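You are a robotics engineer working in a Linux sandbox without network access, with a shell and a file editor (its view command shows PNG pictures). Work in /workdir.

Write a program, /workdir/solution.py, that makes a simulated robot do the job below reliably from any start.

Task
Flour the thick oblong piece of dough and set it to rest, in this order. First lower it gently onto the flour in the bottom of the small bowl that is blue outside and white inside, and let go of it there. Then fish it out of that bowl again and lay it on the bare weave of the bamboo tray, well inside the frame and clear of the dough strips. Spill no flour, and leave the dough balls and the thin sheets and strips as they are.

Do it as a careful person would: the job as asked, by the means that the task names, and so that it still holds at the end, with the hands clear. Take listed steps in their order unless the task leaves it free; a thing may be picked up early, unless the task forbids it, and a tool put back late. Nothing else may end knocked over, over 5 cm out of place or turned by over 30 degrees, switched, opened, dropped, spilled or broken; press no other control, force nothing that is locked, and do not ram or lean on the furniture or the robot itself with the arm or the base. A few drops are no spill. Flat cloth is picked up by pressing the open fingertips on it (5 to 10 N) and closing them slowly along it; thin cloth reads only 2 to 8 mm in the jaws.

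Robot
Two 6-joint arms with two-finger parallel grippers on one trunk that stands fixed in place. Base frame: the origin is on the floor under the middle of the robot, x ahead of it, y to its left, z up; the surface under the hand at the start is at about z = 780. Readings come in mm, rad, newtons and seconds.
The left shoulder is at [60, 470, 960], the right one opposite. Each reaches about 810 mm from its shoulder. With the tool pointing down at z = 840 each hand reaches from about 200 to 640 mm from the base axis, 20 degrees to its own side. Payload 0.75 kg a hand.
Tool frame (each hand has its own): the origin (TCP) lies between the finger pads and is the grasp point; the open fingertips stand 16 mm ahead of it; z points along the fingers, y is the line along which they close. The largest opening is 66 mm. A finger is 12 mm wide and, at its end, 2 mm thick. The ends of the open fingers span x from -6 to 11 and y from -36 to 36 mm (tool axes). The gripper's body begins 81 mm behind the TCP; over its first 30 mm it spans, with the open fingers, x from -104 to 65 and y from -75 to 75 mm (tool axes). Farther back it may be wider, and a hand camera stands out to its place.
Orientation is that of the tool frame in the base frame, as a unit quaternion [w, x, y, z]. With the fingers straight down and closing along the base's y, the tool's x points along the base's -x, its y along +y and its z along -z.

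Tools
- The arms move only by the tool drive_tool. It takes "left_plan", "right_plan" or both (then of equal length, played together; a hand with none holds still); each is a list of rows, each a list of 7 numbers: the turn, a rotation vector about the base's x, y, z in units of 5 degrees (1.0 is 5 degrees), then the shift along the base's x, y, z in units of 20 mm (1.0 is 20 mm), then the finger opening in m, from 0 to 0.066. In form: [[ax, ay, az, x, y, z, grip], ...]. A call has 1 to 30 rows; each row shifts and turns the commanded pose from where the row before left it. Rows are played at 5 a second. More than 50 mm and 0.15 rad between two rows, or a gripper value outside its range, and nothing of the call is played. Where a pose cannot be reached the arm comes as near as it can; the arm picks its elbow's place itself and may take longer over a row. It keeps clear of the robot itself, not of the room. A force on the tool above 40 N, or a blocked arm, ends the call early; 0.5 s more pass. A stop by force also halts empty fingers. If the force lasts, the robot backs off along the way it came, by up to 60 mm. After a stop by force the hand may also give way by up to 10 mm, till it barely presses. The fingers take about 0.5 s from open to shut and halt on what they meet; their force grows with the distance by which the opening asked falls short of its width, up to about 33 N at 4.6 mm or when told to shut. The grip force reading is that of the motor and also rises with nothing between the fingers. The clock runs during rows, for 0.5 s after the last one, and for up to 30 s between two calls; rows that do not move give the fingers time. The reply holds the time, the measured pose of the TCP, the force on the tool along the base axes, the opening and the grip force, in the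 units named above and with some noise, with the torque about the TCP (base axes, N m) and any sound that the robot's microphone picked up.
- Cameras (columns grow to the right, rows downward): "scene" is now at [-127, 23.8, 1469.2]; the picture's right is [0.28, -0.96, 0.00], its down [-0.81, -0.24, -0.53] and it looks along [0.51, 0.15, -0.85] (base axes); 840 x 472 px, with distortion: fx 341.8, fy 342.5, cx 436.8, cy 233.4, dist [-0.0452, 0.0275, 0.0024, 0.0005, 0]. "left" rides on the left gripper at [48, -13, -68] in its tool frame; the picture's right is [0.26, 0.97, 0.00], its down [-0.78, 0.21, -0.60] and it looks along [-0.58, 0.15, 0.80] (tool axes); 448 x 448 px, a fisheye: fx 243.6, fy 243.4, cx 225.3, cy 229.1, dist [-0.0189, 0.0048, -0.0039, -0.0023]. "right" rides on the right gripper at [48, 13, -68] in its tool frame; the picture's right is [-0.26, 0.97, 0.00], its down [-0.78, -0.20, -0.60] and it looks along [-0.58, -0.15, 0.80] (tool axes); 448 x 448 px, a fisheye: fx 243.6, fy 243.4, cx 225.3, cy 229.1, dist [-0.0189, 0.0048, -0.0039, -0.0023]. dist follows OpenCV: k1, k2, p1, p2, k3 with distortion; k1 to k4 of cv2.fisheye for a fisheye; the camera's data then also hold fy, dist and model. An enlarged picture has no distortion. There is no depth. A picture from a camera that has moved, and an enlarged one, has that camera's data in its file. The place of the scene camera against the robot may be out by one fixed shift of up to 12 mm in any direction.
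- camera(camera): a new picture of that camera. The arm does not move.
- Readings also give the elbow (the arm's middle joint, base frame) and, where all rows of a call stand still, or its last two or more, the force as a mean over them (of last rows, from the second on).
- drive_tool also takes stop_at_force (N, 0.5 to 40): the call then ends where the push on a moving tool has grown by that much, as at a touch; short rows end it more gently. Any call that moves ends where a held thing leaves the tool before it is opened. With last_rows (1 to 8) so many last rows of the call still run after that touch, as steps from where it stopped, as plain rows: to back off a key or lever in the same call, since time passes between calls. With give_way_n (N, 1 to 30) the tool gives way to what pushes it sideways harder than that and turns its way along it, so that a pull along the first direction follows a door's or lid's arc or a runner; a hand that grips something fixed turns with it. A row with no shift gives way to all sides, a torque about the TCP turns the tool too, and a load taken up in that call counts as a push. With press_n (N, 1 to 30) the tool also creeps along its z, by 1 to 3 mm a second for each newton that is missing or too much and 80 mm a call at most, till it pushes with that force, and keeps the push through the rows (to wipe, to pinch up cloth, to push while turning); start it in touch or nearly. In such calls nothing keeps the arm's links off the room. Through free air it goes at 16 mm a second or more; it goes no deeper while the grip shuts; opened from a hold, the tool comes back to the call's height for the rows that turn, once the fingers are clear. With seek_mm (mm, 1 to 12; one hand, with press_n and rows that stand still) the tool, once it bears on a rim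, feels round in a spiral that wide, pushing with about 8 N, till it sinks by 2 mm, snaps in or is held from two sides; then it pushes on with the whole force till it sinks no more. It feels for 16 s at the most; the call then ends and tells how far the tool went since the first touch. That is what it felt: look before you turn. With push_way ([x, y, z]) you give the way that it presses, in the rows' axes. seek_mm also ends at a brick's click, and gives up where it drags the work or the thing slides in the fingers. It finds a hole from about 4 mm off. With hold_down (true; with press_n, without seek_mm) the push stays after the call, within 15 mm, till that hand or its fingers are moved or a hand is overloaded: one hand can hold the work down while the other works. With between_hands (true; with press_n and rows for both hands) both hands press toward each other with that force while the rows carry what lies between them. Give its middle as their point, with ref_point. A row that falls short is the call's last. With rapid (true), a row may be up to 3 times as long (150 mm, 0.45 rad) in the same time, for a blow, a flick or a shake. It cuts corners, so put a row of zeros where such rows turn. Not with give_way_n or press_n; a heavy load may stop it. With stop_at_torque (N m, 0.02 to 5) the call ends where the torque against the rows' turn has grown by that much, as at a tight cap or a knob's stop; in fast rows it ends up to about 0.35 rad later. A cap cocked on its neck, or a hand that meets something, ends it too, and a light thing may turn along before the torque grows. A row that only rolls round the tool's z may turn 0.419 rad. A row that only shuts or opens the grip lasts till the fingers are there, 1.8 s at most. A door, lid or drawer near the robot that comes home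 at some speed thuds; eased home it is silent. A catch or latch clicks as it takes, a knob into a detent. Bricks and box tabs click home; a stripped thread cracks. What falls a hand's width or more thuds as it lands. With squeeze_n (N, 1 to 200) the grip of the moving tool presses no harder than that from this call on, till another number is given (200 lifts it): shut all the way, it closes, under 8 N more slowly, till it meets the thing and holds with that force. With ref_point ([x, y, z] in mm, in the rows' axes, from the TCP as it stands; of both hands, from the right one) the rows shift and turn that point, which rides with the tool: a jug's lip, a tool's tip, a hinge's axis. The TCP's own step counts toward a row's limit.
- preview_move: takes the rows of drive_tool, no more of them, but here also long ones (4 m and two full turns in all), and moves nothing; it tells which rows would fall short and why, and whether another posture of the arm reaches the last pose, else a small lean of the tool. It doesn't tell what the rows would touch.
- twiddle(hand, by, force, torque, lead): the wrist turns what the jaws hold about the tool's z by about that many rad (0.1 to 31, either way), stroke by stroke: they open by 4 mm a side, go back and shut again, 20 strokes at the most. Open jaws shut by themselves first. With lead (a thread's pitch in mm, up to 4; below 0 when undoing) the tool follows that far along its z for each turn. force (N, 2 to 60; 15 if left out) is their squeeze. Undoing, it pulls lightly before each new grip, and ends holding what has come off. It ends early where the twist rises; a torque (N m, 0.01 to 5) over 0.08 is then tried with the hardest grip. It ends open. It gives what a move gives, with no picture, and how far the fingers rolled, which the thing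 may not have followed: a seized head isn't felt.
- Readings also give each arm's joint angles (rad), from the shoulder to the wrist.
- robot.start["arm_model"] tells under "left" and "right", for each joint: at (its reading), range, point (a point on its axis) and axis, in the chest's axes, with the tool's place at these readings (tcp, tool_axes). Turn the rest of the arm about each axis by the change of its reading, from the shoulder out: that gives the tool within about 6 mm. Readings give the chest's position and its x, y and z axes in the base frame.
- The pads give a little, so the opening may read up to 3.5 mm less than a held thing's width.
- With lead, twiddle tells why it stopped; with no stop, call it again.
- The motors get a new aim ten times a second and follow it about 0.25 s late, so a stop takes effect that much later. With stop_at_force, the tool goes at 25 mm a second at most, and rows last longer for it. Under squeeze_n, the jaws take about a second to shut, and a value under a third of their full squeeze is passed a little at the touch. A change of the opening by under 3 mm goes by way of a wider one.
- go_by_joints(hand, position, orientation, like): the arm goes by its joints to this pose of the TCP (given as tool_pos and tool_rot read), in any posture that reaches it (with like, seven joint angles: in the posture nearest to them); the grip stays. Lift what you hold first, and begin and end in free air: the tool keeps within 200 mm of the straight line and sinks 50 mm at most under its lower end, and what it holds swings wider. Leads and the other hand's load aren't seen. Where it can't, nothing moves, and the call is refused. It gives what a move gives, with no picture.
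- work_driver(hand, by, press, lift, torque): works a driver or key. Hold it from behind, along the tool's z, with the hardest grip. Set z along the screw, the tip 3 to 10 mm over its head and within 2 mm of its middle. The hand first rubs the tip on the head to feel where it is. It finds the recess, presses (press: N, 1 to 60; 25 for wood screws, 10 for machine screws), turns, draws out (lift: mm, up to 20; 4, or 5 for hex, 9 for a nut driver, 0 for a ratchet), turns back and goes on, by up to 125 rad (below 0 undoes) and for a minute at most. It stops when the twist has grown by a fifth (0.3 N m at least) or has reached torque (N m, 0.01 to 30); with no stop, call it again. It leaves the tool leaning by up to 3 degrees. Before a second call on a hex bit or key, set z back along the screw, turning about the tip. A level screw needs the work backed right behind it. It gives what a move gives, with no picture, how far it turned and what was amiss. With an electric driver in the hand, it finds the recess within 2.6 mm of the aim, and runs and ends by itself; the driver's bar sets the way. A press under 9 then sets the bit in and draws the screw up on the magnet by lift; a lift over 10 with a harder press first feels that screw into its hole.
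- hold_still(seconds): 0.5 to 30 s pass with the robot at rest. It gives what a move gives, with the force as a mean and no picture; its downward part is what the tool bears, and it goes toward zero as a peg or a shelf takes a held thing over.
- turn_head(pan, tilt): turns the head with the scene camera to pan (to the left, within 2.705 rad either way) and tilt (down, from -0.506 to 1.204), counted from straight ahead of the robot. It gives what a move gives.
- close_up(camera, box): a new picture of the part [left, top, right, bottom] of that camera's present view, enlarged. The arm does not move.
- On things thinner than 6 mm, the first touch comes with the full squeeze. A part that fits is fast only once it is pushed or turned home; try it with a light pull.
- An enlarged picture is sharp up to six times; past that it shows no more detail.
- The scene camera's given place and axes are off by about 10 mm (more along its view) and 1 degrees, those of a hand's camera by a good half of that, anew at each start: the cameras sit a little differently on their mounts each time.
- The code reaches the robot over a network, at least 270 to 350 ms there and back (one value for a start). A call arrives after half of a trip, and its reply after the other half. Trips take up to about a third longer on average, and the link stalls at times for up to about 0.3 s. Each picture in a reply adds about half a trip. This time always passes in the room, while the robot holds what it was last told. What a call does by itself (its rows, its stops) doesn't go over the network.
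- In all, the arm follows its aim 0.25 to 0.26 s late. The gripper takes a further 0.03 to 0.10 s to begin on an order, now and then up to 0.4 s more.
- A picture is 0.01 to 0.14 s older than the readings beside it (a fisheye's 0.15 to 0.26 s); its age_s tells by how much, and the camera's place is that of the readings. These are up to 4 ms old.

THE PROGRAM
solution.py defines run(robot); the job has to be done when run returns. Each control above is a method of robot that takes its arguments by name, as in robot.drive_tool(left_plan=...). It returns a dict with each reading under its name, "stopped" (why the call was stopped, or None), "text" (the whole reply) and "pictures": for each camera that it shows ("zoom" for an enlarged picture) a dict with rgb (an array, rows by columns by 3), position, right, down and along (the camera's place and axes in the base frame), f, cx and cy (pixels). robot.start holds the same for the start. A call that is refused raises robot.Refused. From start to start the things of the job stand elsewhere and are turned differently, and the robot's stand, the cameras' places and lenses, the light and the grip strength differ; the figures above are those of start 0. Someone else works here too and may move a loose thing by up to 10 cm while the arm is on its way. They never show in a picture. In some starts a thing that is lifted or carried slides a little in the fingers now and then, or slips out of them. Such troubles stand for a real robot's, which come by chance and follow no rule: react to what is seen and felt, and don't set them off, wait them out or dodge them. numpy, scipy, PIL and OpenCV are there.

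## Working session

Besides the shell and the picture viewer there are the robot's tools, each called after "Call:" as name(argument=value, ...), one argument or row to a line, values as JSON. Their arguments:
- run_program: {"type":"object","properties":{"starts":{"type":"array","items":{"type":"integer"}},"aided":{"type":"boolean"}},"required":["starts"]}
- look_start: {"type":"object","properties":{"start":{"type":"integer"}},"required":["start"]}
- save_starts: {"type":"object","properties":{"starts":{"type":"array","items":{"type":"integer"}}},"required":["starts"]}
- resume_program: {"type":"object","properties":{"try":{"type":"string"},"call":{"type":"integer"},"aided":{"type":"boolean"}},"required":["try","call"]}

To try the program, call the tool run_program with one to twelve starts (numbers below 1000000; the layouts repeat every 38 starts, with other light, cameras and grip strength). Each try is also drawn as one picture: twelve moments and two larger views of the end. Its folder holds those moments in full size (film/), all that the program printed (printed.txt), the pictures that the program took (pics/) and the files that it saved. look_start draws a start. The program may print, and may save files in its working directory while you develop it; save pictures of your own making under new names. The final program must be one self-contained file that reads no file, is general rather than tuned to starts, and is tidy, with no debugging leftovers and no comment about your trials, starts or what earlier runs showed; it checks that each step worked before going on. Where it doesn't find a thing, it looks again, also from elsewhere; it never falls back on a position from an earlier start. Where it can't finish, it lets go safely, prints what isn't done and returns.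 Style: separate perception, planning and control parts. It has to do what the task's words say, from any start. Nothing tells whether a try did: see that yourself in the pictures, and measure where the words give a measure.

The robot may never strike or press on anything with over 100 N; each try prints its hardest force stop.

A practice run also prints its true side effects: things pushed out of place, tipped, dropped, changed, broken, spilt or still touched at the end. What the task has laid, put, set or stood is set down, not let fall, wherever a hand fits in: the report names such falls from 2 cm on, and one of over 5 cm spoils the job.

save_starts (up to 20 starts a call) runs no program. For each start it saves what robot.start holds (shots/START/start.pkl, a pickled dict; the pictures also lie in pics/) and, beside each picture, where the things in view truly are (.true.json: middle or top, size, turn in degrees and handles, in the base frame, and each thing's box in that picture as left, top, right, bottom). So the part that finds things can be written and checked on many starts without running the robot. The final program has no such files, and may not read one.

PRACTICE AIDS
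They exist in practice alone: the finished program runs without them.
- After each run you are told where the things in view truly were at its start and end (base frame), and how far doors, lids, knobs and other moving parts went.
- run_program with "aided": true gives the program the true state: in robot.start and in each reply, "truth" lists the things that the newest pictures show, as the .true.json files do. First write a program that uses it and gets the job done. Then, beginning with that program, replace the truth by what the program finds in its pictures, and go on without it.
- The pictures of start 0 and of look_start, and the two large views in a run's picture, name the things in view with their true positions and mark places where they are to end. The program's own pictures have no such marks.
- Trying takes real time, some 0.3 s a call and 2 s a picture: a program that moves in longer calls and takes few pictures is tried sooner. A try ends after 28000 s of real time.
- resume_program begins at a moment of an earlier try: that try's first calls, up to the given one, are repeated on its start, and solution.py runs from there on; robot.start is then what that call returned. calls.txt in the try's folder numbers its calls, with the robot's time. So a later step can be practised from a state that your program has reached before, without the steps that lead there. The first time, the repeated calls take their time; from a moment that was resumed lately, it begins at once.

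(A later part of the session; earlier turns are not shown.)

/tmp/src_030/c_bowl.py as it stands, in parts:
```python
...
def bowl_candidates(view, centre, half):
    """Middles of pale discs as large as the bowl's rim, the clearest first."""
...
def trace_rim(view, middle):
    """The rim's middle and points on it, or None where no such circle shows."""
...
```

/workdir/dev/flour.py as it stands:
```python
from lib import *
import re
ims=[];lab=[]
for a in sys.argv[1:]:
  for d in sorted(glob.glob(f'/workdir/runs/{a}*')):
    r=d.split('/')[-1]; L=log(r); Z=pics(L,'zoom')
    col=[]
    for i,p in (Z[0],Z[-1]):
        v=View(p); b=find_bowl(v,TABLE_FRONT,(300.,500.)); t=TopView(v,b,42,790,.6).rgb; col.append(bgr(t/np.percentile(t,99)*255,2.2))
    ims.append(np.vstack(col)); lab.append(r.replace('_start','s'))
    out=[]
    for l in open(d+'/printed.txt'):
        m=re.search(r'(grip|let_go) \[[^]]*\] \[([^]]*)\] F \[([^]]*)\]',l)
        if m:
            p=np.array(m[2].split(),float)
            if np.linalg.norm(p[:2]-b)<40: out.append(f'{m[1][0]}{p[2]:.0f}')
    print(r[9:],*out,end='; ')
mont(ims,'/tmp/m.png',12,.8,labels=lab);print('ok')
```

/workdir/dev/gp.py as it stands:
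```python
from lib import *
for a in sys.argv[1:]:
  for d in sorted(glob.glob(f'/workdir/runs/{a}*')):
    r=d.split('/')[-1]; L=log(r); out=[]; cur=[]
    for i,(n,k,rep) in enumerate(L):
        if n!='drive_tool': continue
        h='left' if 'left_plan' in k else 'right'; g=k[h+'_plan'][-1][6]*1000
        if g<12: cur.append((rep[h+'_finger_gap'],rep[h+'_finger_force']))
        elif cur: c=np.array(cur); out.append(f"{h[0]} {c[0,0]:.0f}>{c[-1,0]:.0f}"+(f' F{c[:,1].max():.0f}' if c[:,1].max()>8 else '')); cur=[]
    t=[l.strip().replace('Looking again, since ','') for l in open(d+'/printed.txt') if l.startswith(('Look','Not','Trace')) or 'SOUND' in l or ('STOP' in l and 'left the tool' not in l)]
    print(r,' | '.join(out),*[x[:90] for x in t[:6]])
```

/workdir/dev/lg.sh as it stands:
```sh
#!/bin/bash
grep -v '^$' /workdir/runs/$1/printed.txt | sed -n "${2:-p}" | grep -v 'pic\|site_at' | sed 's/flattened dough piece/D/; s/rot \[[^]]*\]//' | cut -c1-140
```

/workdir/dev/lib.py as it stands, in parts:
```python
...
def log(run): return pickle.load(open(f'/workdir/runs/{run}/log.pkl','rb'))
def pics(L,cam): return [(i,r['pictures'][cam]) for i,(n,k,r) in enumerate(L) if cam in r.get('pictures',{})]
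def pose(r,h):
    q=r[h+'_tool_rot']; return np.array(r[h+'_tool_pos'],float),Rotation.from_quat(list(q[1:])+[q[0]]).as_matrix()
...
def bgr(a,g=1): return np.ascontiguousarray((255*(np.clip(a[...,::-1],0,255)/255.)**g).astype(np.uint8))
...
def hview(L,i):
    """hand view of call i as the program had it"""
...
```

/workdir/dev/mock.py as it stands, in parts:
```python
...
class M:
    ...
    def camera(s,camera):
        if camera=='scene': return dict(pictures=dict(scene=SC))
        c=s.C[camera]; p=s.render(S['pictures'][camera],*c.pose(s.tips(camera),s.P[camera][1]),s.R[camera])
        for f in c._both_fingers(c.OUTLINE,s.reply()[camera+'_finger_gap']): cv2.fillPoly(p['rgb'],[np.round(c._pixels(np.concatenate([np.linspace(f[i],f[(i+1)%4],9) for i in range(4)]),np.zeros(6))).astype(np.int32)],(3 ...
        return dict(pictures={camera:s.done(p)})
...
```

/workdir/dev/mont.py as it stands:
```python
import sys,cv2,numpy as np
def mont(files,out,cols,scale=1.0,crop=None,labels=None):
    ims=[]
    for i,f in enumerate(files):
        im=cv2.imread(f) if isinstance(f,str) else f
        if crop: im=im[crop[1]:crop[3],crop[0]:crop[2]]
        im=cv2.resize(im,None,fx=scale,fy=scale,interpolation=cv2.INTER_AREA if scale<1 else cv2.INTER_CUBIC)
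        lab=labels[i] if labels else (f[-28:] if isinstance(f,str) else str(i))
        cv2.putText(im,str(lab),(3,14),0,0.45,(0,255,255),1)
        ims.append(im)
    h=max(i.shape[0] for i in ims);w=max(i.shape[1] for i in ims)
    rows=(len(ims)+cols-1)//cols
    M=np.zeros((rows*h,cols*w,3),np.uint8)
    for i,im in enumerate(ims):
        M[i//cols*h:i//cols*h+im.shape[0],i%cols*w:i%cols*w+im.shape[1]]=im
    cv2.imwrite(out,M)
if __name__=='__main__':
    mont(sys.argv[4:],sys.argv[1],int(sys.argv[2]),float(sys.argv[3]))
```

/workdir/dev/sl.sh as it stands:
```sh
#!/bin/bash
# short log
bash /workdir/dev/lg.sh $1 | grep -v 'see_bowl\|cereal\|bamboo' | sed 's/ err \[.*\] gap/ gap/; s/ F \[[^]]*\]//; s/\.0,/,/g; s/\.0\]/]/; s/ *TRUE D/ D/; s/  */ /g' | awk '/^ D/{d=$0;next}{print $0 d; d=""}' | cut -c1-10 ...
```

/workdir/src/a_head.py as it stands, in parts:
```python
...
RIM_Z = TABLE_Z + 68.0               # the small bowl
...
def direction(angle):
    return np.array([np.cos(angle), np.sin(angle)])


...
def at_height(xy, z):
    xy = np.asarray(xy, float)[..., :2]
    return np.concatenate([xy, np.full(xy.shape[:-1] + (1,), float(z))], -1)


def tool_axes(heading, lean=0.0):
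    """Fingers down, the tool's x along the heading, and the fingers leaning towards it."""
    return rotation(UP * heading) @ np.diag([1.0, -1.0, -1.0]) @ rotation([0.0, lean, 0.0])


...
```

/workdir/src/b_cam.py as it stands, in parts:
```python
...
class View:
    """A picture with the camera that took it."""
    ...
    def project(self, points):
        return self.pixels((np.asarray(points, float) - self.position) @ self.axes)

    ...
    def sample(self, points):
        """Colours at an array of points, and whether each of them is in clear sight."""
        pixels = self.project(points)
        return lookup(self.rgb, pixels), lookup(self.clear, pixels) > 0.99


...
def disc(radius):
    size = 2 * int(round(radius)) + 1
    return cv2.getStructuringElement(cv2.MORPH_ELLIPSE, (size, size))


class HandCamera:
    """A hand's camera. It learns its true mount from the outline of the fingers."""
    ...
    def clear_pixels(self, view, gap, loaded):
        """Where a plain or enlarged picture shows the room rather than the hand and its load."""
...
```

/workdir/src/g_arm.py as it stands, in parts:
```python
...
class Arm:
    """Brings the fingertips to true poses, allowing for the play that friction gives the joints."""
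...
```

Call:
run_program(
  starts=[77,78,80,81,84,85,88,89,90,91,92,93],
)

```text
start 77: the program ran to its end; ended at 170 s after 102 calls; force stops 0; side effects: none; picture: runs/061_start77/film.png
truly, at the start (base frame, mm): flattened dough piece middle [427.0, -215.0, 784.0]; cereal bowl middle [280.0, 116.0, 814.0], turned -58.0 degrees; bamboo tray middle [742.0, 454.0, 796.0], turned 89.0 degrees; floury dough bowl middle [608.0, 58.0, 827.0], turned -90.0 degrees; dough lump middle [616.0, 74.0, 827.0]; purple spatula middle [522.0, -296.0, 784.0], turned -151.0 degrees
truly, at the end (base frame, mm): flattened dough piece middle [623.0, 389.0, 798.0]; cereal bowl middle [280.0, 116.0, 814.0], turned -58.0 degrees; bamboo tray middle [742.0, 454.0, 796.0], turned 89.0 degrees; pasta machine crank middle [503.0, -495.0, 871.0], turned to -0.0 degrees (shut 0.0, open 360.0); left wide noodle roller middle [563.0, -600.0, 887.0], turned to 0.0 degrees (shut 0.0, open 360.0); right wide noodle roller middle [562.0, -617.0, 887.0], turned to 0.0 degrees (shut 0.0, open 360.0); plain roller middle [566.0, -548.0, 880.0], turned to -0.0 degrees (shut 0.0, open 360.0); left fine noodle roller middle [561.0, -635.0, 887.0], turned to 0.0 degrees (shut 0.0, open 360.0); right fine noodle roller middle [560.0, -652.0, 887.0], turned to 0.0 degrees (shut 0.0, open 360.0); rested dough strip middle [606.0, 559.0, 791.0], its own corners [[681.0, 544.0, 790.0], [681.0, 570.0, 790.0], [532.0, 573.0, 790.0], [532.0, 547.0, 790.0]], 100% lying open; thickness dial middle [668.0, -536.0, 880.0], turned to 45.0 degrees (shut 0.0, open 270.0); rested dough strip middle [609.0, 483.0, 791.0], its own corners [[688.0, 466.0, 790.0], [688.0, 493.0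, 791.0], [531.0, 499.0, 791.0], [530.0, 472.0, 791.0]], 100% lying open; rested dough strip middle [618.0, 597.0, 791.0], its own corners [[700.0, 577.0, 791.0], [701.0, 606.0, 791.0], [536.0, 615.0, 790.0], [535.0, 586.0, 791.0]], 100% lying open; rested dough strip middle [621.0, 520.0, 791.0], its own corners [[709.0, 504.0, 790.0], [709.0, 535.0, 791.0], [532.0, 536.0, 791.0], [533.0, 505.0, 791.0]], 100% lying open
truly, parts that move: pasta machine crank turns from 0 (shut) to 360 (open) degrees: -0 at the start, -0 to -0 on the way, -0 at the end; right wide noodle roller turns from 0 (shut) to 360 (open) degrees: 0 at the start, 0 to 0 on the way, 0 at the end; plain roller turns from 0 (shut) to 360 (open) degrees: -0 at the start, -0 to -0 on the way, -0 at the end; right fine noodle roller turns from 0 (shut) to 360 (open) degrees: 0 at the start, 0 to 0 on the way, 0 at the end; thickness dial turns from 0 (shut) to 270 (open) degrees: 45 at the start, 45 to 45 on the way, 45 at the end; left wide noodle roller turns from 0 (shut) to 360 (open) degrees: 0 at the start, 0 to 0 on the way, 0 at the end; left fine noodle roller turns from 0 (shut) to 360 (open) degrees: 0 at the start, 0 to 0 on the way, 0 at the end

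start 78: the program ran to its end; ended at 164 s after 96 calls; force stops 0; side effects: none; picture: runs/061_start78/film.png
truly, at the start (base frame, mm): flattened dough piece middle [427.0, -265.0, 784.0]; cereal bowl middle [328.0, -4.0, 814.0], turned -60.0 degrees; bamboo tray middle [730.0, 373.0, 796.0], turned -90.0 degrees; dough lump middle [616.0, 24.0, 827.0]; floury dough bowl middle [608.0, 8.0, 827.0], turned -90.0 degrees
truly, at the end (base frame, mm): flattened dough piece middle [658.0, 421.0, 797.0]; cereal bowl middle [328.0, -4.0, 814.0], turned -60.0 degrees; bamboo tray middle [730.0, 373.0, 796.0], turned -90.0 degrees; pasta machine crank middle [503.0, -545.0, 871.0], turned to -0.0 degrees (shut 0.0, open 360.0); plain roller middle [566.0, -598.0, 880.0], turned to -0.0 degrees (shut 0.0, open 360.0); left wide noodle roller middle [563.0, -649.0, 887.0], turned to 0.0 degrees (shut 0.0, open 360.0); right wide noodle roller middle [562.0, -666.0, 887.0], turned to 0.0 degrees (shut 0.0, open 360.0); left fine noodle roller middle [561.0, -685.0, 887.0], turned to 0.0 degrees (shut 0.0, open 360.0); right fine noodle roller middle [560.0, -702.0, 887.0], turned to 0.0 degrees (shut 0.0, open 360.0); thickness dial middle [668.0, -586.0, 880.0], turned to 45.0 degrees (shut 0.0, open 270.0); purple spatula middle [522.0, -346.0, 784.0], turned -151.0 degrees
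truly, parts that move: pasta machine crank turns from 0 (shut) to 360 (open) degrees: -0 at the start, -0 to -0 on the way, -0 at the end; plain roller turns from 0 (shut) to 360 (open) degrees: -0 at the start, -0 to -0 on the way, -0 at the end; right wide noodle roller turns from 0 (shut) to 360 (open) degrees: 0 at the start, 0 to 0 on the way, 0 at the end; left wide noodle roller turns from 0 (shut) to 360 (open) degrees: 0 at the start, 0 to 0 on the way, 0 at the end; left fine noodle roller turns from 0 (shut) to 360 (open) degrees: 0 at the start, 0 to 0 on the way, 0 at the end; right fine noodle roller turns from 0 (shut) to 360 (open) degrees: 0 at the start, 0 to 0 on the way, 0 at the end; thickness dial turns from 0 (shut) to 270 (open) degrees: 45 at the start, 45 to 45 on the way, 45 at the end

start 80: the program ran to its end; ended at 160 s after 92 calls; force stops 0; side effects: none; picture: runs/061_start80/film.png
truly, at the start (base frame, mm): flattened dough piece middle [427.0, -215.0, 784.0]; cereal bowl middle [373.0, 93.0, 814.0], turned 154.0 degrees; bamboo tray middle [730.0, 422.0, 796.0], turned -90.0 degrees; dough lump middle [616.0, 74.0, 827.0]; floury dough bowl middle [608.0, 58.0, 827.0], turned -90.0 degrees; purple spatula middle [522.0, -296.0, 784.0], turned -151.0 degrees
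truly, at the end (base frame, mm): flattened dough piece middle [671.0, 473.0, 796.0]; cereal bowl middle [373.0, 93.0, 814.0], turned 154.0 degrees; bamboo tray middle [730.0, 422.0, 796.0], turned -90.0 degrees; pasta machine crank middle [503.0, -495.0, 871.0], turned to -0.0 degrees (shut 0.0, open 360.0); left wide noodle roller middle [563.0, -600.0, 887.0], turned to 0.0 degrees (shut 0.0, open 360.0); right wide noodle roller middle [562.0, -617.0, 887.0], turned to 0.0 degrees (shut 0.0, open 360.0); left fine noodle roller middle [561.0, -635.0, 887.0], turned to 0.0 degrees (shut 0.0, open 360.0); plain roller middle [566.0, -548.0, 880.0], turned to -0.0 degrees (shut 0.0, open 360.0); right fine noodle roller middle [560.0, -652.0, 887.0], turned to 0.0 degrees (shut 0.0, open 360.0); thickness dial middle [668.0, -536.0, 880.0], turned to 45.0 degrees (shut 0.0, open 270.0)
truly, parts that move: pasta machine crank turns from 0 (shut) to 360 (open) degrees: -0 at the start, -0 to -0 on the way, -0 at the end; left wide noodle roller turns from 0 (shut) to 360 (open) degrees: 0 at the start, 0 to 0 on the way, 0 at the end; right wide noodle roller turns from 0 (shut) to 360 (open) degrees: 0 at the start, 0 to 0 on the way, 0 at the end; left fine noodle roller turns from 0 (shut) to 360 (open) degrees: 0 at the start, 0 to 0 on the way, 0 at the end; plain roller turns from 0 (shut) to 360 (open) degrees: -0 at the start, -0 to -0 on the way, -0 at the end; right fine noodle roller turns from 0 (shut) to 360 (open) degrees: 0 at the start, 0 to 0 on the way, 0 at the end; thickness dial turns from 0 (shut) to 270 (open) degrees: 45 at the start, 45 to 45 on the way, 45 at the end

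start 81: the program ran to its end; ended at 170 s after 96 calls; force stops 0; side effects: none; picture: runs/061_start81/film.png
truly, at the start (base frame, mm): flattened dough piece middle [477.0, -215.0, 784.0]; cereal bowl middle [325.0, -41.0, 814.0], turned -148.0 degrees; bamboo tray middle [775.0, 445.0, 796.0], turned 93.0 degrees; floury dough bowl middle [658.0, 58.0, 827.0], turned -90.0 degrees; dough lump middle [666.0, 74.0, 827.0]
truly, at the end (base frame, mm): flattened dough piece middle [661.0, 366.0, 797.0]; cereal bowl middle [325.0, -41.0, 814.0], turned -148.0 degrees; bamboo tray middle [775.0, 445.0, 796.0], turned 93.0 degrees; pasta machine crank middle [553.0, -495.0, 871.0], turned to -0.0 degrees (shut 0.0, open 360.0); left wide noodle roller middle [613.0, -600.0, 887.0], turned to 0.0 degrees (shut 0.0, open 360.0); right wide noodle roller middle [612.0, -617.0, 887.0], turned to 0.0 degrees (shut 0.0, open 360.0); plain roller middle [616.0, -548.0, 880.0], turned to -0.0 degrees (shut 0.0, open 360.0); left fine noodle roller middle [611.0, -635.0, 887.0], turned to 0.0 degrees (shut 0.0, open 360.0); right fine noodle roller middle [610.0, -652.0, 887.0], turned to 0.0 degrees (shut 0.0, open 360.0); rested dough strip middle [632.0, 540.0, 791.0], its own corners [[707.0, 530.0, 791.0], [705.0, 556.0, 790.0], [557.0, 548.0, 790.0], [559.0, 523.0, 790.0]], 100% lying open; rested dough strip middle [641.0, 578.0, 791.0], its own corners [[724.0, 565.0, 791.0], [723.0, 594.0, 791.0], [558.0, 591.0, 790.0], [559.0, 562.0, 791.0]], 100% lying open
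truly, parts that move: pasta machine crank turns from 0 (shut) to 360 (open) degrees: -0 at the start, -0 to -0 on the way, -0 at the end; right wide noodle roller turns from 0 (shut) to 360 (open) degrees: 0 at the start, 0 to 0 on the way, 0 at the end; plain roller turns from 0 (shut) to 360 (open) degrees: -0 at the start, -0 to -0 on the way, -0 at the end; right fine noodle roller turns from 0 (shut) to 360 (open) degrees: 0 at the start, 0 to 0 on the way, 0 at the end; left wide noodle roller turns from 0 (shut) to 360 (open) degrees: 0 at the start, 0 to 0 on the way, 0 at the end; thickness dial turns from 0 (shut) to 270 (open) degrees: 45 at the start, 45 to 45 on the way, 45 at the end; left fine noodle roller turns from 0 (shut) to 360 (open) degrees: 0 at the start, 0 to 0 on the way, 0 at the end

start 84: the program ran to its end; ended at 210 s after 118 calls; force stops 0; side effects: none; picture: runs/061_start84/film.png
truly, at the start (base frame, mm): flattened dough piece middle [477.0, -215.0, 784.0]; cereal bowl middle [326.0, 125.0, 814.0], turned -133.0 degrees; bamboo tray middle [780.0, 423.0, 796.0], turned -90.0 degrees
truly, at the end (base frame, mm): flattened dough piece middle [687.0, 478.0, 797.0]; cereal bowl middle [326.0, 125.0, 814.0], turned -133.0 degrees; bamboo tray middle [780.0, 423.0, 796.0], turned -90.0 degrees; pasta machine crank middle [553.0, -495.0, 871.0], turned to -0.0 degrees (shut 0.0, open 360.0); left wide noodle roller middle [613.0, -599.0, 887.0], turned to 0.0 degrees (shut 0.0, open 360.0); right wide noodle roller middle [612.0, -616.0, 887.0], turned to 0.0 degrees (shut 0.0, open 360.0); left fine noodle roller middle [611.0, -635.0, 887.0], turned to 0.0 degrees (shut 0.0, open 360.0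); plain roller middle [616.0, -548.0, 880.0], turned to -0.0 degrees (shut 0.0, open 360.0); right fine noodle roller middle [610.0, -652.0, 887.0], turned to 0.0 degrees (shut 0.0, open 360.0)
truly, parts that move: pasta machine crank turns from 0 (shut) to 360 (open) degrees: -0 at the start, -0 to -0 on the way, -0 at the end; left wide noodle roller turns from 0 (shut) to 360 (open) degrees: 0 at the start, 0 to 0 on the way, 0 at the end; plain roller turns from 0 (shut) to 360 (open) degrees: -0 at the start, -0 to -0 on the way, -0 at the end; right wide noodle roller turns from 0 (shut) to 360 (open) degrees: 0 at the start, 0 to 0 on the way, 0 at the end; left fine noodle roller turns from 0 (shut) to 360 (open) degrees: 0 at the start, 0 to 0 on the way, 0 at the end; right fine noodle roller turns from 0 (shut) to 360 (open) degrees: 0 at the start, 0 to 0 on the way, 0 at the end; thickness dial turns from 0 (shut) to 270 (open) degrees: 45 at the start, 45 to 45 on the way, 45 at the end

start 85: the program ran to its end; ended at 171 s after 98 calls; force stops 0; side effects: none; picture: runs/061_start85/film.png
truly, at the start (base frame, mm): flattened dough piece middle [427.0, -265.0, 784.0]; cereal bowl middle [322.0, 58.0, 814.0], turned -89.0 degrees; bamboo tray middle [730.0, 372.0, 796.0], turned -90.0 degrees; floury dough bowl middle [608.0, 8.0, 827.0], turned -90.0 degrees; dough lump middle [616.0, 24.0, 827.0]
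truly, at the end (base frame, mm): flattened dough piece middle [668.0, 445.0, 798.0]; cereal bowl middle [322.0, 58.0, 814.0], turned -89.0 degrees; bamboo tray middle [730.0, 372.0, 796.0], turned -90.0 degrees; pasta machine crank middle [503.0, -545.0, 871.0], turned to -0.0 degrees (shut 0.0, open 360.0); plain roller middle [566.0, -598.0, 880.0], turned to -0.0 degrees (shut 0.0, open 360.0); left wide noodle roller middle [563.0, -650.0, 887.0], turned to 0.0 degrees (shut 0.0, open 360.0); right wide noodle roller middle [562.0, -667.0, 887.0], turned to 0.0 degrees (shut 0.0, open 360.0); left fine noodle roller middle [561.0, -685.0, 887.0], turned to 0.0 degrees (shut 0.0, open 360.0); right fine noodle roller middle [560.0, -702.0, 887.0], turned to 0.0 degrees (shut 0.0, open 360.0); thickness dial middle [668.0, -586.0, 880.0], turned to 45.0 degrees (shut 0.0, open 270.0); purple spatula middle [522.0, -346.0, 784.0], turned -151.0 degrees
truly, parts that move: pasta machine crank turns from 0 (shut) to 360 (open) degrees: -0 at the start, -0 to -0 on the way, -0 at the end; plain roller turns from 0 (shut) to 360 (open) degrees: -0 at the start, -0 to -0 on the way, -0 at the end; right wide noodle roller turns from 0 (shut) to 360 (open) degrees: 0 at the start, 0 to 0 on the way, 0 at the end; right fine noodle roller turns from 0 (shut) to 360 (open) degrees: 0 at the start, 0 to 0 on the way, 0 at the end; left wide noodle roller turns from 0 (shut) to 360 (open) degrees: 0 at the start, 0 to 0 on the way, 0 at the end; left fine noodle roller turns from 0 (shut) to 360 (open) degrees: 0 at the start, 0 to 0 on the way, 0 at the end; thickness dial turns from 0 (shut) to 270 (open) degrees: 45 at the start, 45 to 45 on the way, 45 at the end

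start 88: the program ran to its end; ended at 164 s after 95 calls; force stops 0; side effects: none; picture: runs/061_start88/film.png
truly, at the start (base frame, mm): flattened dough piece middle [477.0, -215.0, 784.0]; cereal bowl middle [365.0, 30.0, 814.0], turned -132.0 degrees; bamboo tray middle [740.0, 459.0, 796.0], turned 95.0 degrees; purple spatula middle [572.0, -296.0, 784.0], turned -151.0 degrees; floury dough bowl middle [658.0, 58.0, 827.0], turned -90.0 degrees; dough lump middle [666.0, 74.0, 827.0]
truly, at the end (base frame, mm): flattened dough piece middle [635.0, 373.0, 797.0]; cereal bowl middle [365.0, 30.0, 814.0], turned -132.0 degrees; bamboo tray middle [740.0, 459.0, 796.0], turned 95.0 degrees; pasta machine crank middle [553.0, -495.0, 871.0], turned to -0.0 degrees (shut 0.0, open 360.0); left wide noodle roller middle [613.0, -600.0, 887.0], turned to 0.0 degrees (shut 0.0, open 360.0); right wide noodle roller middle [612.0, -617.0, 887.0], turned to 0.0 degrees (shut 0.0, open 360.0); left fine noodle roller middle [611.0, -635.0, 887.0], turned to 0.0 degrees (shut 0.0, open 360.0); plain roller middle [616.0, -548.0, 880.0], turned to -0.0 degrees (shut 0.0, open 360.0); right fine noodle roller middle [610.0, -652.0, 887.0], turned to 0.0 degrees (shut 0.0, open 360.0); rested dough strip middle [594.0, 549.0, 791.0], its own corners [[670.0, 542.0, 790.0], [667.0, 568.0, 790.0], [519.0, 556.0, 790.0], [521.0, 530.0, 790.0]], 100% lying open; rested dough strip middle [602.0, 588.0, 791.0], its own corners [[686.0, 577.0, 791.0], [684.0, 606.0, 791.0], [518.0, 598.0, 790.0], [520.0, 569.0, 791.0]], 100% lying open; rested dough strip middle [612.0, 512.0, 791.0], its own corners [[702.0, 506.0, 790.0], [699.0, 536.0, 791.0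], [523.0, 518.0, 791.0], [526.0, 488.0, 791.0]], 100% lying open; rested dough strip middle [605.0, 474.0, 791.0], its own corners [[685.0, 465.0, 790.0], [683.0, 492.0, 791.0], [525.0, 482.0, 791.0], [527.0, 455.0, 791.0]], 100% lying open
truly, parts that move: pasta machine crank turns from 0 (shut) to 360 (open) degrees: -0 at the start, -0 to -0 on the way, -0 at the end; plain roller turns from 0 (shut) to 360 (open) degrees: -0 at the start, -0 to -0 on the way, -0 at the end; right wide noodle roller turns from 0 (shut) to 360 (open) degrees: 0 at the start, 0 to 0 on the way, 0 at the end; right fine noodle roller turns from 0 (shut) to 360 (open) degrees: 0 at the start, 0 to 0 on the way, 0 at the end; thickness dial turns from 0 (shut) to 270 (open) degrees: 45 at the start, 45 to 45 on the way, 45 at the end; left wide noodle roller turns from 0 (shut) to 360 (open) degrees: 0 at the start, 0 to 0 on the way, 0 at the end; left fine noodle roller turns from 0 (shut) to 360 (open) degrees: 0 at the start, 0 to 0 on the way, 0 at the end

start 89: the program ran to its end; ended at 165 s after 92 calls; force stops 0; side effects: none; picture: runs/061_start89/film.png
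truly, at the start (base frame, mm): flattened dough piece middle [477.0, -265.0, 784.0]; cereal bowl middle [412.0, -47.0, 814.0], turned 131.0 degrees; bamboo tray middle [780.0, 372.0, 796.0], turned -90.0 degrees; purple spatula middle [572.0, -346.0, 784.0], turned -151.0 degrees; floury dough bowl middle [658.0, 8.0, 827.0], turned -90.0 degrees
truly, at the end (base frame, mm): flattened dough piece middle [684.0, 438.0, 797.0]; cereal bowl middle [412.0, -47.0, 814.0], turned 131.0 degrees; bamboo tray middle [780.0, 372.0, 796.0], turned -90.0 degrees; pasta machine crank middle [553.0, -545.0, 871.0], turned to -0.0 degrees (shut 0.0, open 360.0); plain roller middle [616.0, -598.0, 880.0], turned to -0.0 degrees (shut 0.0, open 360.0); left wide noodle roller middle [613.0, -650.0, 887.0], turned to 0.0 degrees (shut 0.0, open 360.0); right wide noodle roller middle [612.0, -667.0, 887.0], turned to 0.0 degrees (shut 0.0, open 360.0); left fine noodle roller middle [611.0, -685.0, 887.0], turned to 0.0 degrees (shut 0.0, open 360.0); right fine noodle roller middle [610.0, -702.0, 887.0], turned to 0.0 degrees (shut 0.0, open 360.0); purple spatula middle [572.0, -346.0, 784.0], turned -151.0 degrees
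truly, parts that move: pasta machine crank turns from 0 (shut) to 360 (open) degrees: -0 at the start, -0 to -0 on the way, -0 at the end; plain roller turns from 0 (shut) to 360 (open) degrees: -0 at the start, -0 to -0 on the way, -0 at the end; right wide noodle roller turns from 0 (shut) to 360 (open) degrees: 0 at the start, 0 to 0 on the way, 0 at the end; left fine noodle roller turns from 0 (shut) to 360 (open) degrees: 0 at the start, 0 to 0 on the way, 0 at the end; right fine noodle roller turns from 0 (shut) to 360 (open) degrees: 0 at the start, 0 to 0 on the way, 0 at the end; thickness dial turns from 0 (shut) to 270 (open) degrees: 45 at the start, 45 to 45 on the way, 45 at the end; left wide noodle roller turns from 0 (shut) to 360 (open) degrees: 0 at the start, 0 to 0 on the way, 0 at the end

start 90: the program ran to its end; ended at 253 s after 152 calls; force stops 0; side effects: none; picture: runs/061_start90/film.png
truly, at the start (base frame, mm): flattened dough piece middle [427.0, -265.0, 784.0]; cereal bowl middle [361.0, -108.0, 814.0], turned 54.0 degrees; bamboo tray middle [730.0, 373.0, 796.0], turned -90.0 degrees; floury dough bowl middle [608.0, 8.0, 827.0], turned -90.0 degrees; dough lump middle [616.0, 24.0, 827.0]
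truly, at the end (base frame, mm): flattened dough piece middle [654.0, 400.0, 800.0]; cereal bowl middle [361.0, -108.0, 814.0], turned 54.0 degrees; bamboo tray middle [730.0, 373.0, 796.0], turned -90.0 degrees; pasta machine crank middle [503.0, -545.0, 871.0], turned to -0.0 degrees (shut 0.0, open 360.0); plain roller middle [566.0, -598.0, 880.0], turned to -0.0 degrees (shut 0.0, open 360.0); left wide noodle roller middle [563.0, -649.0, 887.0], turned to 0.0 degrees (shut 0.0, open 360.0); right wide noodle roller middle [562.0, -666.0, 887.0], turned to 0.0 degrees (shut 0.0, open 360.0); left fine noodle roller middle [561.0, -685.0, 887.0], turned to 0.0 degrees (shut 0.0, open 360.0); right fine noodle roller middle [560.0, -702.0, 887.0], turned to 0.0 degrees (shut 0.0, open 360.0); thickness dial middle [668.0, -586.0, 880.0], turned to 45.0 degrees (shut 0.0, open 270.0); purple spatula middle [522.0, -346.0, 784.0], turned -151.0 degrees
truly, parts that move: pasta machine crank turns from 0 (shut) to 360 (open) degrees: -0 at the start, -0 to -0 on the way, -0 at the end; plain roller turns from 0 (shut) to 360 (open) degrees: -0 at the start, -0 to -0 on the way, -0 at the end; left wide noodle roller turns from 0 (shut) to 360 (open) degrees: 0 at the start, 0 to 0 on the way, 0 at the end; right wide noodle roller turns from 0 (shut) to 360 (open) degrees: 0 at the start, 0 to 0 on the way, 0 at the end; left fine noodle roller turns from 0 (shut) to 360 (open) degrees: 0 at the start, 0 to 0 on the way, 0 at the end; right fine noodle roller turns from 0 (shut) to 360 (open) degrees: 0 at the start, 0 to 0 on the way, 0 at the end; thickness dial turns from 0 (shut) to 270 (open) degrees: 45 at the start, 45 to 45 on the way, 45 at the end

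start 91: the program ran to its end; ended at 362 s after 202 calls; force stops 0; side effects: something was spilt; picture: runs/061_start91/film.png
truly, at the start (base frame, mm): flattened dough piece middle [477.0, -215.0, 784.0]; cereal bowl middle [392.0, -64.0, 814.0], turned 149.0 degrees; bamboo tray middle [783.0, 412.0, 796.0], turned -89.0 degrees; floury dough bowl middle [658.0, 58.0, 827.0], turned -90.0 degrees; dough lump middle [666.0, 74.0, 827.0]
truly, at the end (base frame, mm): flattened dough piece middle [681.0, 467.0, 798.0]; cereal bowl middle [392.0, -64.0, 814.0], turned 149.0 degrees; bamboo tray middle [783.0, 412.0, 796.0], turned -89.0 degrees; pasta machine crank middle [553.0, -495.0, 871.0], turned to -0.0 degrees (shut 0.0, open 360.0); left wide noodle roller middle [613.0, -600.0, 887.0], turned to 0.0 degrees (shut 0.0, open 360.0); right wide noodle roller middle [612.0, -617.0, 887.0], turned to 0.0 degrees (shut 0.0, open 360.0); plain roller middle [616.0, -548.0, 880.0], turned to -0.0 degrees (shut 0.0, open 360.0); left fine noodle roller middle [611.0, -635.0, 887.0], turned to 0.0 degrees (shut 0.0, open 360.0); right fine noodle roller middle [610.0, -652.0, 887.0], turned to 0.0 degrees (shut 0.0, open 360.0)
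truly, parts that move: pasta machine crank turns from 0 (shut) to 360 (open) degrees: -0 at the start, -0 to -0 on the way, -0 at the end; right wide noodle roller turns from 0 (shut) to 360 (open) degrees: 0 at the start, 0 to 0 on the way, 0 at the end; plain roller turns from 0 (shut) to 360 (open) degrees: -0 at the start, -0 to -0 on the way, -0 at the end; right fine noodle roller turns from 0 (shut) to 360 (open) degrees: 0 at the start, 0 to 0 on the way, 0 at the end; thickness dial turns from 0 (shut) to 270 (open) degrees: 45 at the start, 45 to 45 on the way, 45 at the end; left wide noodle roller turns from 0 (shut) to 360 (open) degrees: 0 at the start, 0 to 0 on the way, 0 at the end; left fine noodle roller turns from 0 (shut) to 360 (open) degrees: 0 at the start, 0 to 0 on the way, 0 at the end

start 92: the program ran to its end; ended at 168 s after 95 calls; force stops 0; side effects: none; picture: runs/061_start92/film.png
truly, at the start (base frame, mm): flattened dough piece middle [427.0, -215.0, 784.0]; cereal bowl middle [323.0, -62.0, 814.0], turned 36.0 degrees; bamboo tray middle [730.0, 423.0, 796.0], turned -90.0 degrees; purple spatula middle [522.0, -296.0, 784.0], turned -151.0 degrees; floury dough bowl middle [608.0, 58.0, 827.0], turned -90.0 degrees; dough lump middle [616.0, 74.0, 827.0]; pasta machine crank middle [503.0, -495.0, 871.0], turned to -0.0 degrees (shut 0.0, open 360.0)
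truly, at the end (base frame, mm): flattened dough piece middle [661.0, 467.0, 797.0]; cereal bowl middle [323.0, -62.0, 814.0], turned 36.0 degrees; bamboo tray middle [730.0, 423.0, 796.0], turned -90.0 degrees; pasta machine crank middle [503.0, -495.0, 871.0], turned to -0.0 degrees (shut 0.0, open 360.0); left wide noodle roller middle [563.0, -599.0, 887.0], turned to 0.0 degrees (shut 0.0, open 360.0); right wide noodle roller middle [562.0, -616.0, 887.0], turned to 0.0 degrees (shut 0.0, open 360.0); plain roller middle [566.0, -548.0, 880.0], turned to -0.0 degrees (shut 0.0, open 360.0); left fine noodle roller middle [561.0, -635.0, 887.0], turned to 0.0 degrees (shut 0.0, open 360.0); right fine noodle roller middle [560.0, -652.0, 887.0], turned to 0.0 degrees (shut 0.0, open 360.0); thickness dial middle [668.0, -536.0, 880.0], turned to 45.0 degrees (shut 0.0, open 270.0); purple spatula middle [522.0, -296.0, 784.0], turned -151.0 degrees
truly, parts that move: pasta machine crank turns from 0 (shut) to 360 (open) degrees: -0 at the start, -0 to -0 on the way, -0 at the end; right wide noodle roller turns from 0 (shut) to 360 (open) degrees: 0 at the start, 0 to 0 on the way, 0 at the end; plain roller turns from 0 (shut) to 360 (open) degrees: -0 at the start, -0 to -0 on the way, -0 at the end; left wide noodle roller turns from 0 (shut) to 360 (open) degrees: 0 at the start, 0 to 0 on the way, 0 at the end; right fine noodle roller turns from 0 (shut) to 360 (open) degrees: 0 at the start, 0 to 0 on the way, 0 at the end; thickness dial turns from 0 (shut) to 270 (open) degrees: 45 at the start, 45 to 45 on the way, 45 at the end; left fine noodle roller turns from 0 (shut) to 360 (open) degrees: 0 at the start, 0 to 0 on the way, 0 at the end

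start 93: the program ran to its end; ended at 164 s after 93 calls; force stops 0; side effects: none; picture: runs/061_start93/film.png
truly, at the start (base frame, mm): flattened dough piece middle [477.0, -215.0, 784.0]; cereal bowl middle [345.0, 71.0, 814.0], turned 139.0 degrees; bamboo tray middle [780.0, 422.0, 796.0], turned -90.0 degrees; dough lump middle [666.0, 74.0, 827.0]; floury dough bowl middle [658.0, 58.0, 827.0], turned -90.0 degrees
truly, at the end (base frame, mm): flattened dough piece middle [677.0, 468.0, 797.0]; cereal bowl middle [345.0, 71.0, 814.0], turned 139.0 degrees; bamboo tray middle [780.0, 422.0, 796.0], turned -90.0 degrees; pasta machine crank middle [553.0, -495.0, 871.0], turned to -0.0 degrees (shut 0.0, open 360.0); left wide noodle roller middle [613.0, -600.0, 887.0], turned to 0.0 degrees (shut 0.0, open 360.0); right wide noodle roller middle [612.0, -617.0, 887.0], turned to 0.0 degrees (shut 0.0, open 360.0); left fine noodle roller middle [611.0, -635.0, 887.0], turned to 0.0 degrees (shut 0.0, open 360.0); plain roller middle [616.0, -548.0, 880.0], turned to -0.0 degrees (shut 0.0, open 360.0); right fine noodle roller middle [610.0, -652.0, 887.0], turned to 0.0 degrees (shut 0.0, open 360.0)
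truly, parts that move: pasta machine crank turns from 0 (shut) to 360 (open) degrees: -0 at the start, -0 to -0 on the way, -0 at the end; right wide noodle roller turns from 0 (shut) to 360 (open) degrees: 0 at the start, 0 to 0 on the way, 0 at the end; plain roller turns from 0 (shut) to 360 (open) degrees: -0 at the start, -0 to -0 on the way, -0 at the end; right fine noodle roller turns from 0 (shut) to 360 (open) degrees: 0 at the start, 0 to 0 on the way, 0 at the end; thickness dial turns from 0 (shut) to 270 (open) degrees: 45 at the start, 45 to 45 on the way, 45 at the end; left wide noodle roller turns from 0 (shut) to 360 (open) degrees: 0 at the start, 0 to 0 on the way, 0 at the end; left fine noodle roller turns from 0 (shut) to 360 (open) degrees: 0 at the start, 0 to 0 on the way, 0 at the end
```

```bash
cd /workdir/dev && python gp.py 061 && python flour.py 061
```

```text
061_start77 r 11>6 | l 8>8
061_start78 r 11>11 | l 10>4
061_start80 r 14>14 | l 12>8
061_start81 r 11>10 | l 11>11
061_start84 r 10>10 | l 9>9 | l 7>7
061_start85 r 5>5 | l 3>4
061_start88 r 14>11 | l 11>11
061_start89 r 10>10 | l 10>10
061_start90 r 10>10 | l 3>8 F19 | r 6>5 | l 2>4 F25 the left hand has lost the dough.
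061_start91 r 7>7 | r 3>4 F24 | r 1>4 F28 | r 3>3 | l 5>5 the right hand does not see the bowl. the right hand does not see the bowl. the right hand does not see the bowl.
061_start92 r 15>14 | l 10>10
061_start93 r 10>10 | l 11>6
77 l797 g810; 78 l803 g808; 80 l798 g809; 81 l800 g814; 84 l802 g813; 85 l797 g804; 88 l800 g808; 89 l801 g802; 90 l802 g811 l838 g806; 91 l801 g806; 92 l800 g813; 93 l802 g808; ok
```

View /tmp/m.png

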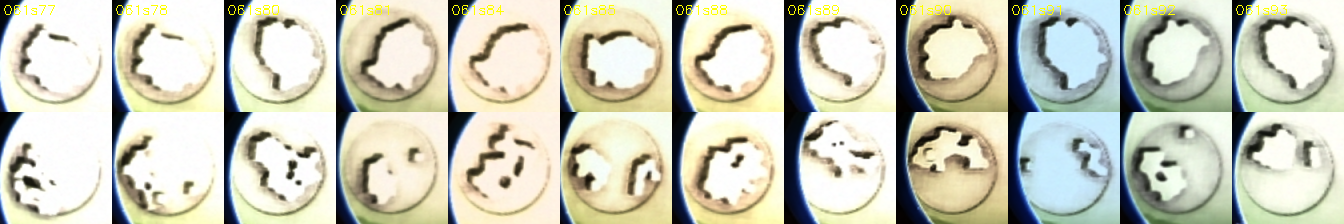

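```bash
cd /workdir/dev && cp -r ../src /tmp/src_061; bash sl.sh 061_start91 | grep -v sink | sed -n '1,12p;24,34p'; cat > t16.py <<'E'
from lib import *
L=log(sys.argv[1]); ims=[]
for i,p in [(i,p) for i,p in pics(L,'right') if p.get('dbg',{}).get('loaded')][:3]:
    v=hview(L,i); im=bgr(v.rgb); im[v.clear<.5]//=2
    near=np.array(sys.argv[2:4],float); c=bowl_candidates(v,near,110.); r=trace_rim(v,near)
    print(i,c,r and (r.middle,len(r.points)))
    for q in v.project(at_height(near+74*direction(np.arange(120)*np.pi/60).T,RIM_Z)): cv2.circle(im,tuple(q.astype(int)),1,(0,0,255))
    ims.append(im)
mont(ims,'/tmp/m.png',3,.8)
E
python t16.py 061_start91 392 -64
```

```text
[1] t3 l [ 299.6 557.5 1041.9] gap 65.9 0.0
[2] t6 r [ 300.1 -560.8 1043.6] gap 66.2 0.2
 plan_grasp [ 474. -240.] yaw 90 w 68.0 mid [ 474.8 -234. ] area 5170
[6] t13 r [ 339.2 -100.8 926.2] gap 43.8 0.1
[8] t16 r [ 381.8 -106.5 891.9] gap 21.9 0.1
[10] t20 r [ 356.6 -100.2 875.3] gap 66.2 0.1
[12] t23 r [377.1 -71.9 874.5] gap 36.0 0.0
 fit_hand_error [ 0.3 2.1 -1.2] -0.3 bowl [392.2 -54.3] misfit 0.35 mount [-7.8 1.1 1.7 0.5 0.2 -0.3
 fit_hand_error [ 0.3 2.1 -1.2] -0.2 bowl [392.1 -54.3] misfit 0.36 mount [-7.8 1.1 1.7 0.5 0.2 -0.3
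 fit_hand_error [ 0.3 2.1 -1.1] -0.2 bowl [392.1 -54.3] misfit 0.36 mount [-7.8 1.1 1.7 0.5 0.2 -0.3
[14] t28 r [376.2 -71.1 893.1] gap 36.0 0.0
[15] t30 r [ 473.9 -233.5 903.6] gap 66.4 0.0
 yaw_for 120
 detour [ 427.4 -219. ]
[34] t58 r [ 427.6 -219.6 876.6] gap 6.9 2.5
[35] t62 r [397. -84.6 872.7] gap 6.6 2.6
[37] t64 r [397.7 -81.8 902.4] gap 6.6 2.9
[39] t66 r [399. -80.1 974.6] gap 6.6 3.0
Looking again, since the right hand does not see the bowl.
[41] t69 r [ 471.9 -235.7 897.3] gap 6.6 2.3
[42] t72 r [ 473.1 -237.4 802.3] gap 6.6 2.9
[48] t82 let_go [66.] [ 471.2 -238.6 781.4] gap 65.6 0.0
[49] t86 r [ 477.3 -235.7 875.3] gap 65.6 0.1
36 [] None
38 [array([389.75, -63.25])] None
40 [array([ 506., -134.])] None
```

View /tmp/m.png

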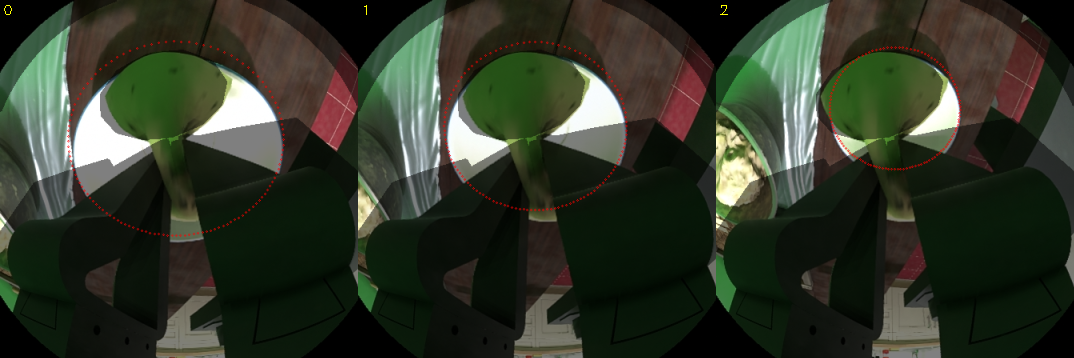

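```bash
cd /workdir/dev && cat > t19.py <<'E'
from lib import *
L=log('061_start91'); p=L[36][2]['pictures']['right']; lk=type('K',(),{})(); lk.readings=L[0][2]; a=Arm(lk,'right'); a.camera.error=p['dbg']['mount']
rim=at_height(74*direction(np.arange(120)*np.pi/60).T,RIM_Z)
for lean in (0,20):
  for z in (858,874,910):
    print('lean',lean,'z',z,'rows dx(+outward) -40..40; cols dy -60..60')
    o=[]
    for dx in (-40,-20,0,20,40):
        row=[]
        for dy in (-60,-30,0,30,60):
            v=View(p,a.camera.pose(np.array([dx,dy,z]),tool_axes(np.pi,-np.radians(lean)))); v.clear=cv2.erode(a.camera.clear_pixels(v,10,True),disc(3))
            row.append(int(v.sample(rim[None])[1].sum()))
        o.append(row)
    print(*o)
E
python t19.py
```

```text
lean 0 z 858 rows dx(+outward) -40..40; cols dy -60..60
[23, 28, 20, 20, 25] [12, 45, 47, 37, 36] [12, 36, 54, 58, 36] [12, 32, 34, 35, 20] [16, 30, 29, 33, 18]
lean 0 z 874 rows dx(+outward) -40..40; cols dy -60..60
[39, 26, 19, 21, 25] [26, 40, 51, 39, 35] [22, 41, 61, 61, 47] [19, 40, 46, 46, 32] [18, 31, 40, 42, 28]
lean 0 z 910 rows dx(+outward) -40..40; cols dy -60..60
[41, 25, 23, 22, 24] [48, 37, 42, 40, 37] [41, 51, 72, 63, 50] [28, 40, 72, 81, 62] [27, 41, 66, 58, 46]
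lean 20 z 858 rows dx(+outward) -40..40; cols dy -60..60
[22, 30, 23, 23, 28] [14, 39, 49, 39, 37] [11, 32, 38, 40, 20] [13, 28, 28, 29, 15] [13, 27, 26, 26, 13]
lean 20 z 874 rows dx(+outward) -40..40; cols dy -60..60
[34, 34, 30, 29, 30] [21, 51, 57, 50, 42] [18, 39, 48, 49, 27] [18, 34, 38, 38, 22] [17, 25, 40, 41, 20]
lean 20 z 910 rows dx(+outward) -40..40; cols dy -60..60
[47, 40, 52, 43, 41] [32, 53, 76, 73, 52] [25, 39, 69, 76, 50] [31, 37, 64, 54, 45] [39, 41, 41, 42, 45]
```

```bash
cd /workdir/dev && cat > t20.py <<'E'
from lib import *
HandCamera.FINGER_TIP=[(x, y, z) for xs, ys, z in (((-6, 6), (0, 3), 17), ((-24, 14), (4, 25), -32)) for x in xs for y in ys]
HandCamera.FINGER_BASE=[(x, y, z) for x in (-31, 15) for y in (4, 30) for z in (-32, -75)]
ims=[]
for r,side in(('061_start91','right'),('055_start24','left')):
    L=log(r); P=pics(L,side)
    for i in [P[2][0],P[3][0],P[4][0],[i for i,p in P if p.get('dbg',{}).get('loaded')][0]]:
        v=hview(L,i); im=bgr(v.rgb,.6); cv2.drawContours(im,cv2.findContours(v.clear,cv2.RETR_LIST,cv2.CHAIN_APPROX_NONE)[0],-1,(0,0,255),1); ims.append(im[20:330])
mont(ims,'/tmp/m.png',4,.75)
E
python t20.py
```

```text
(no output)
```

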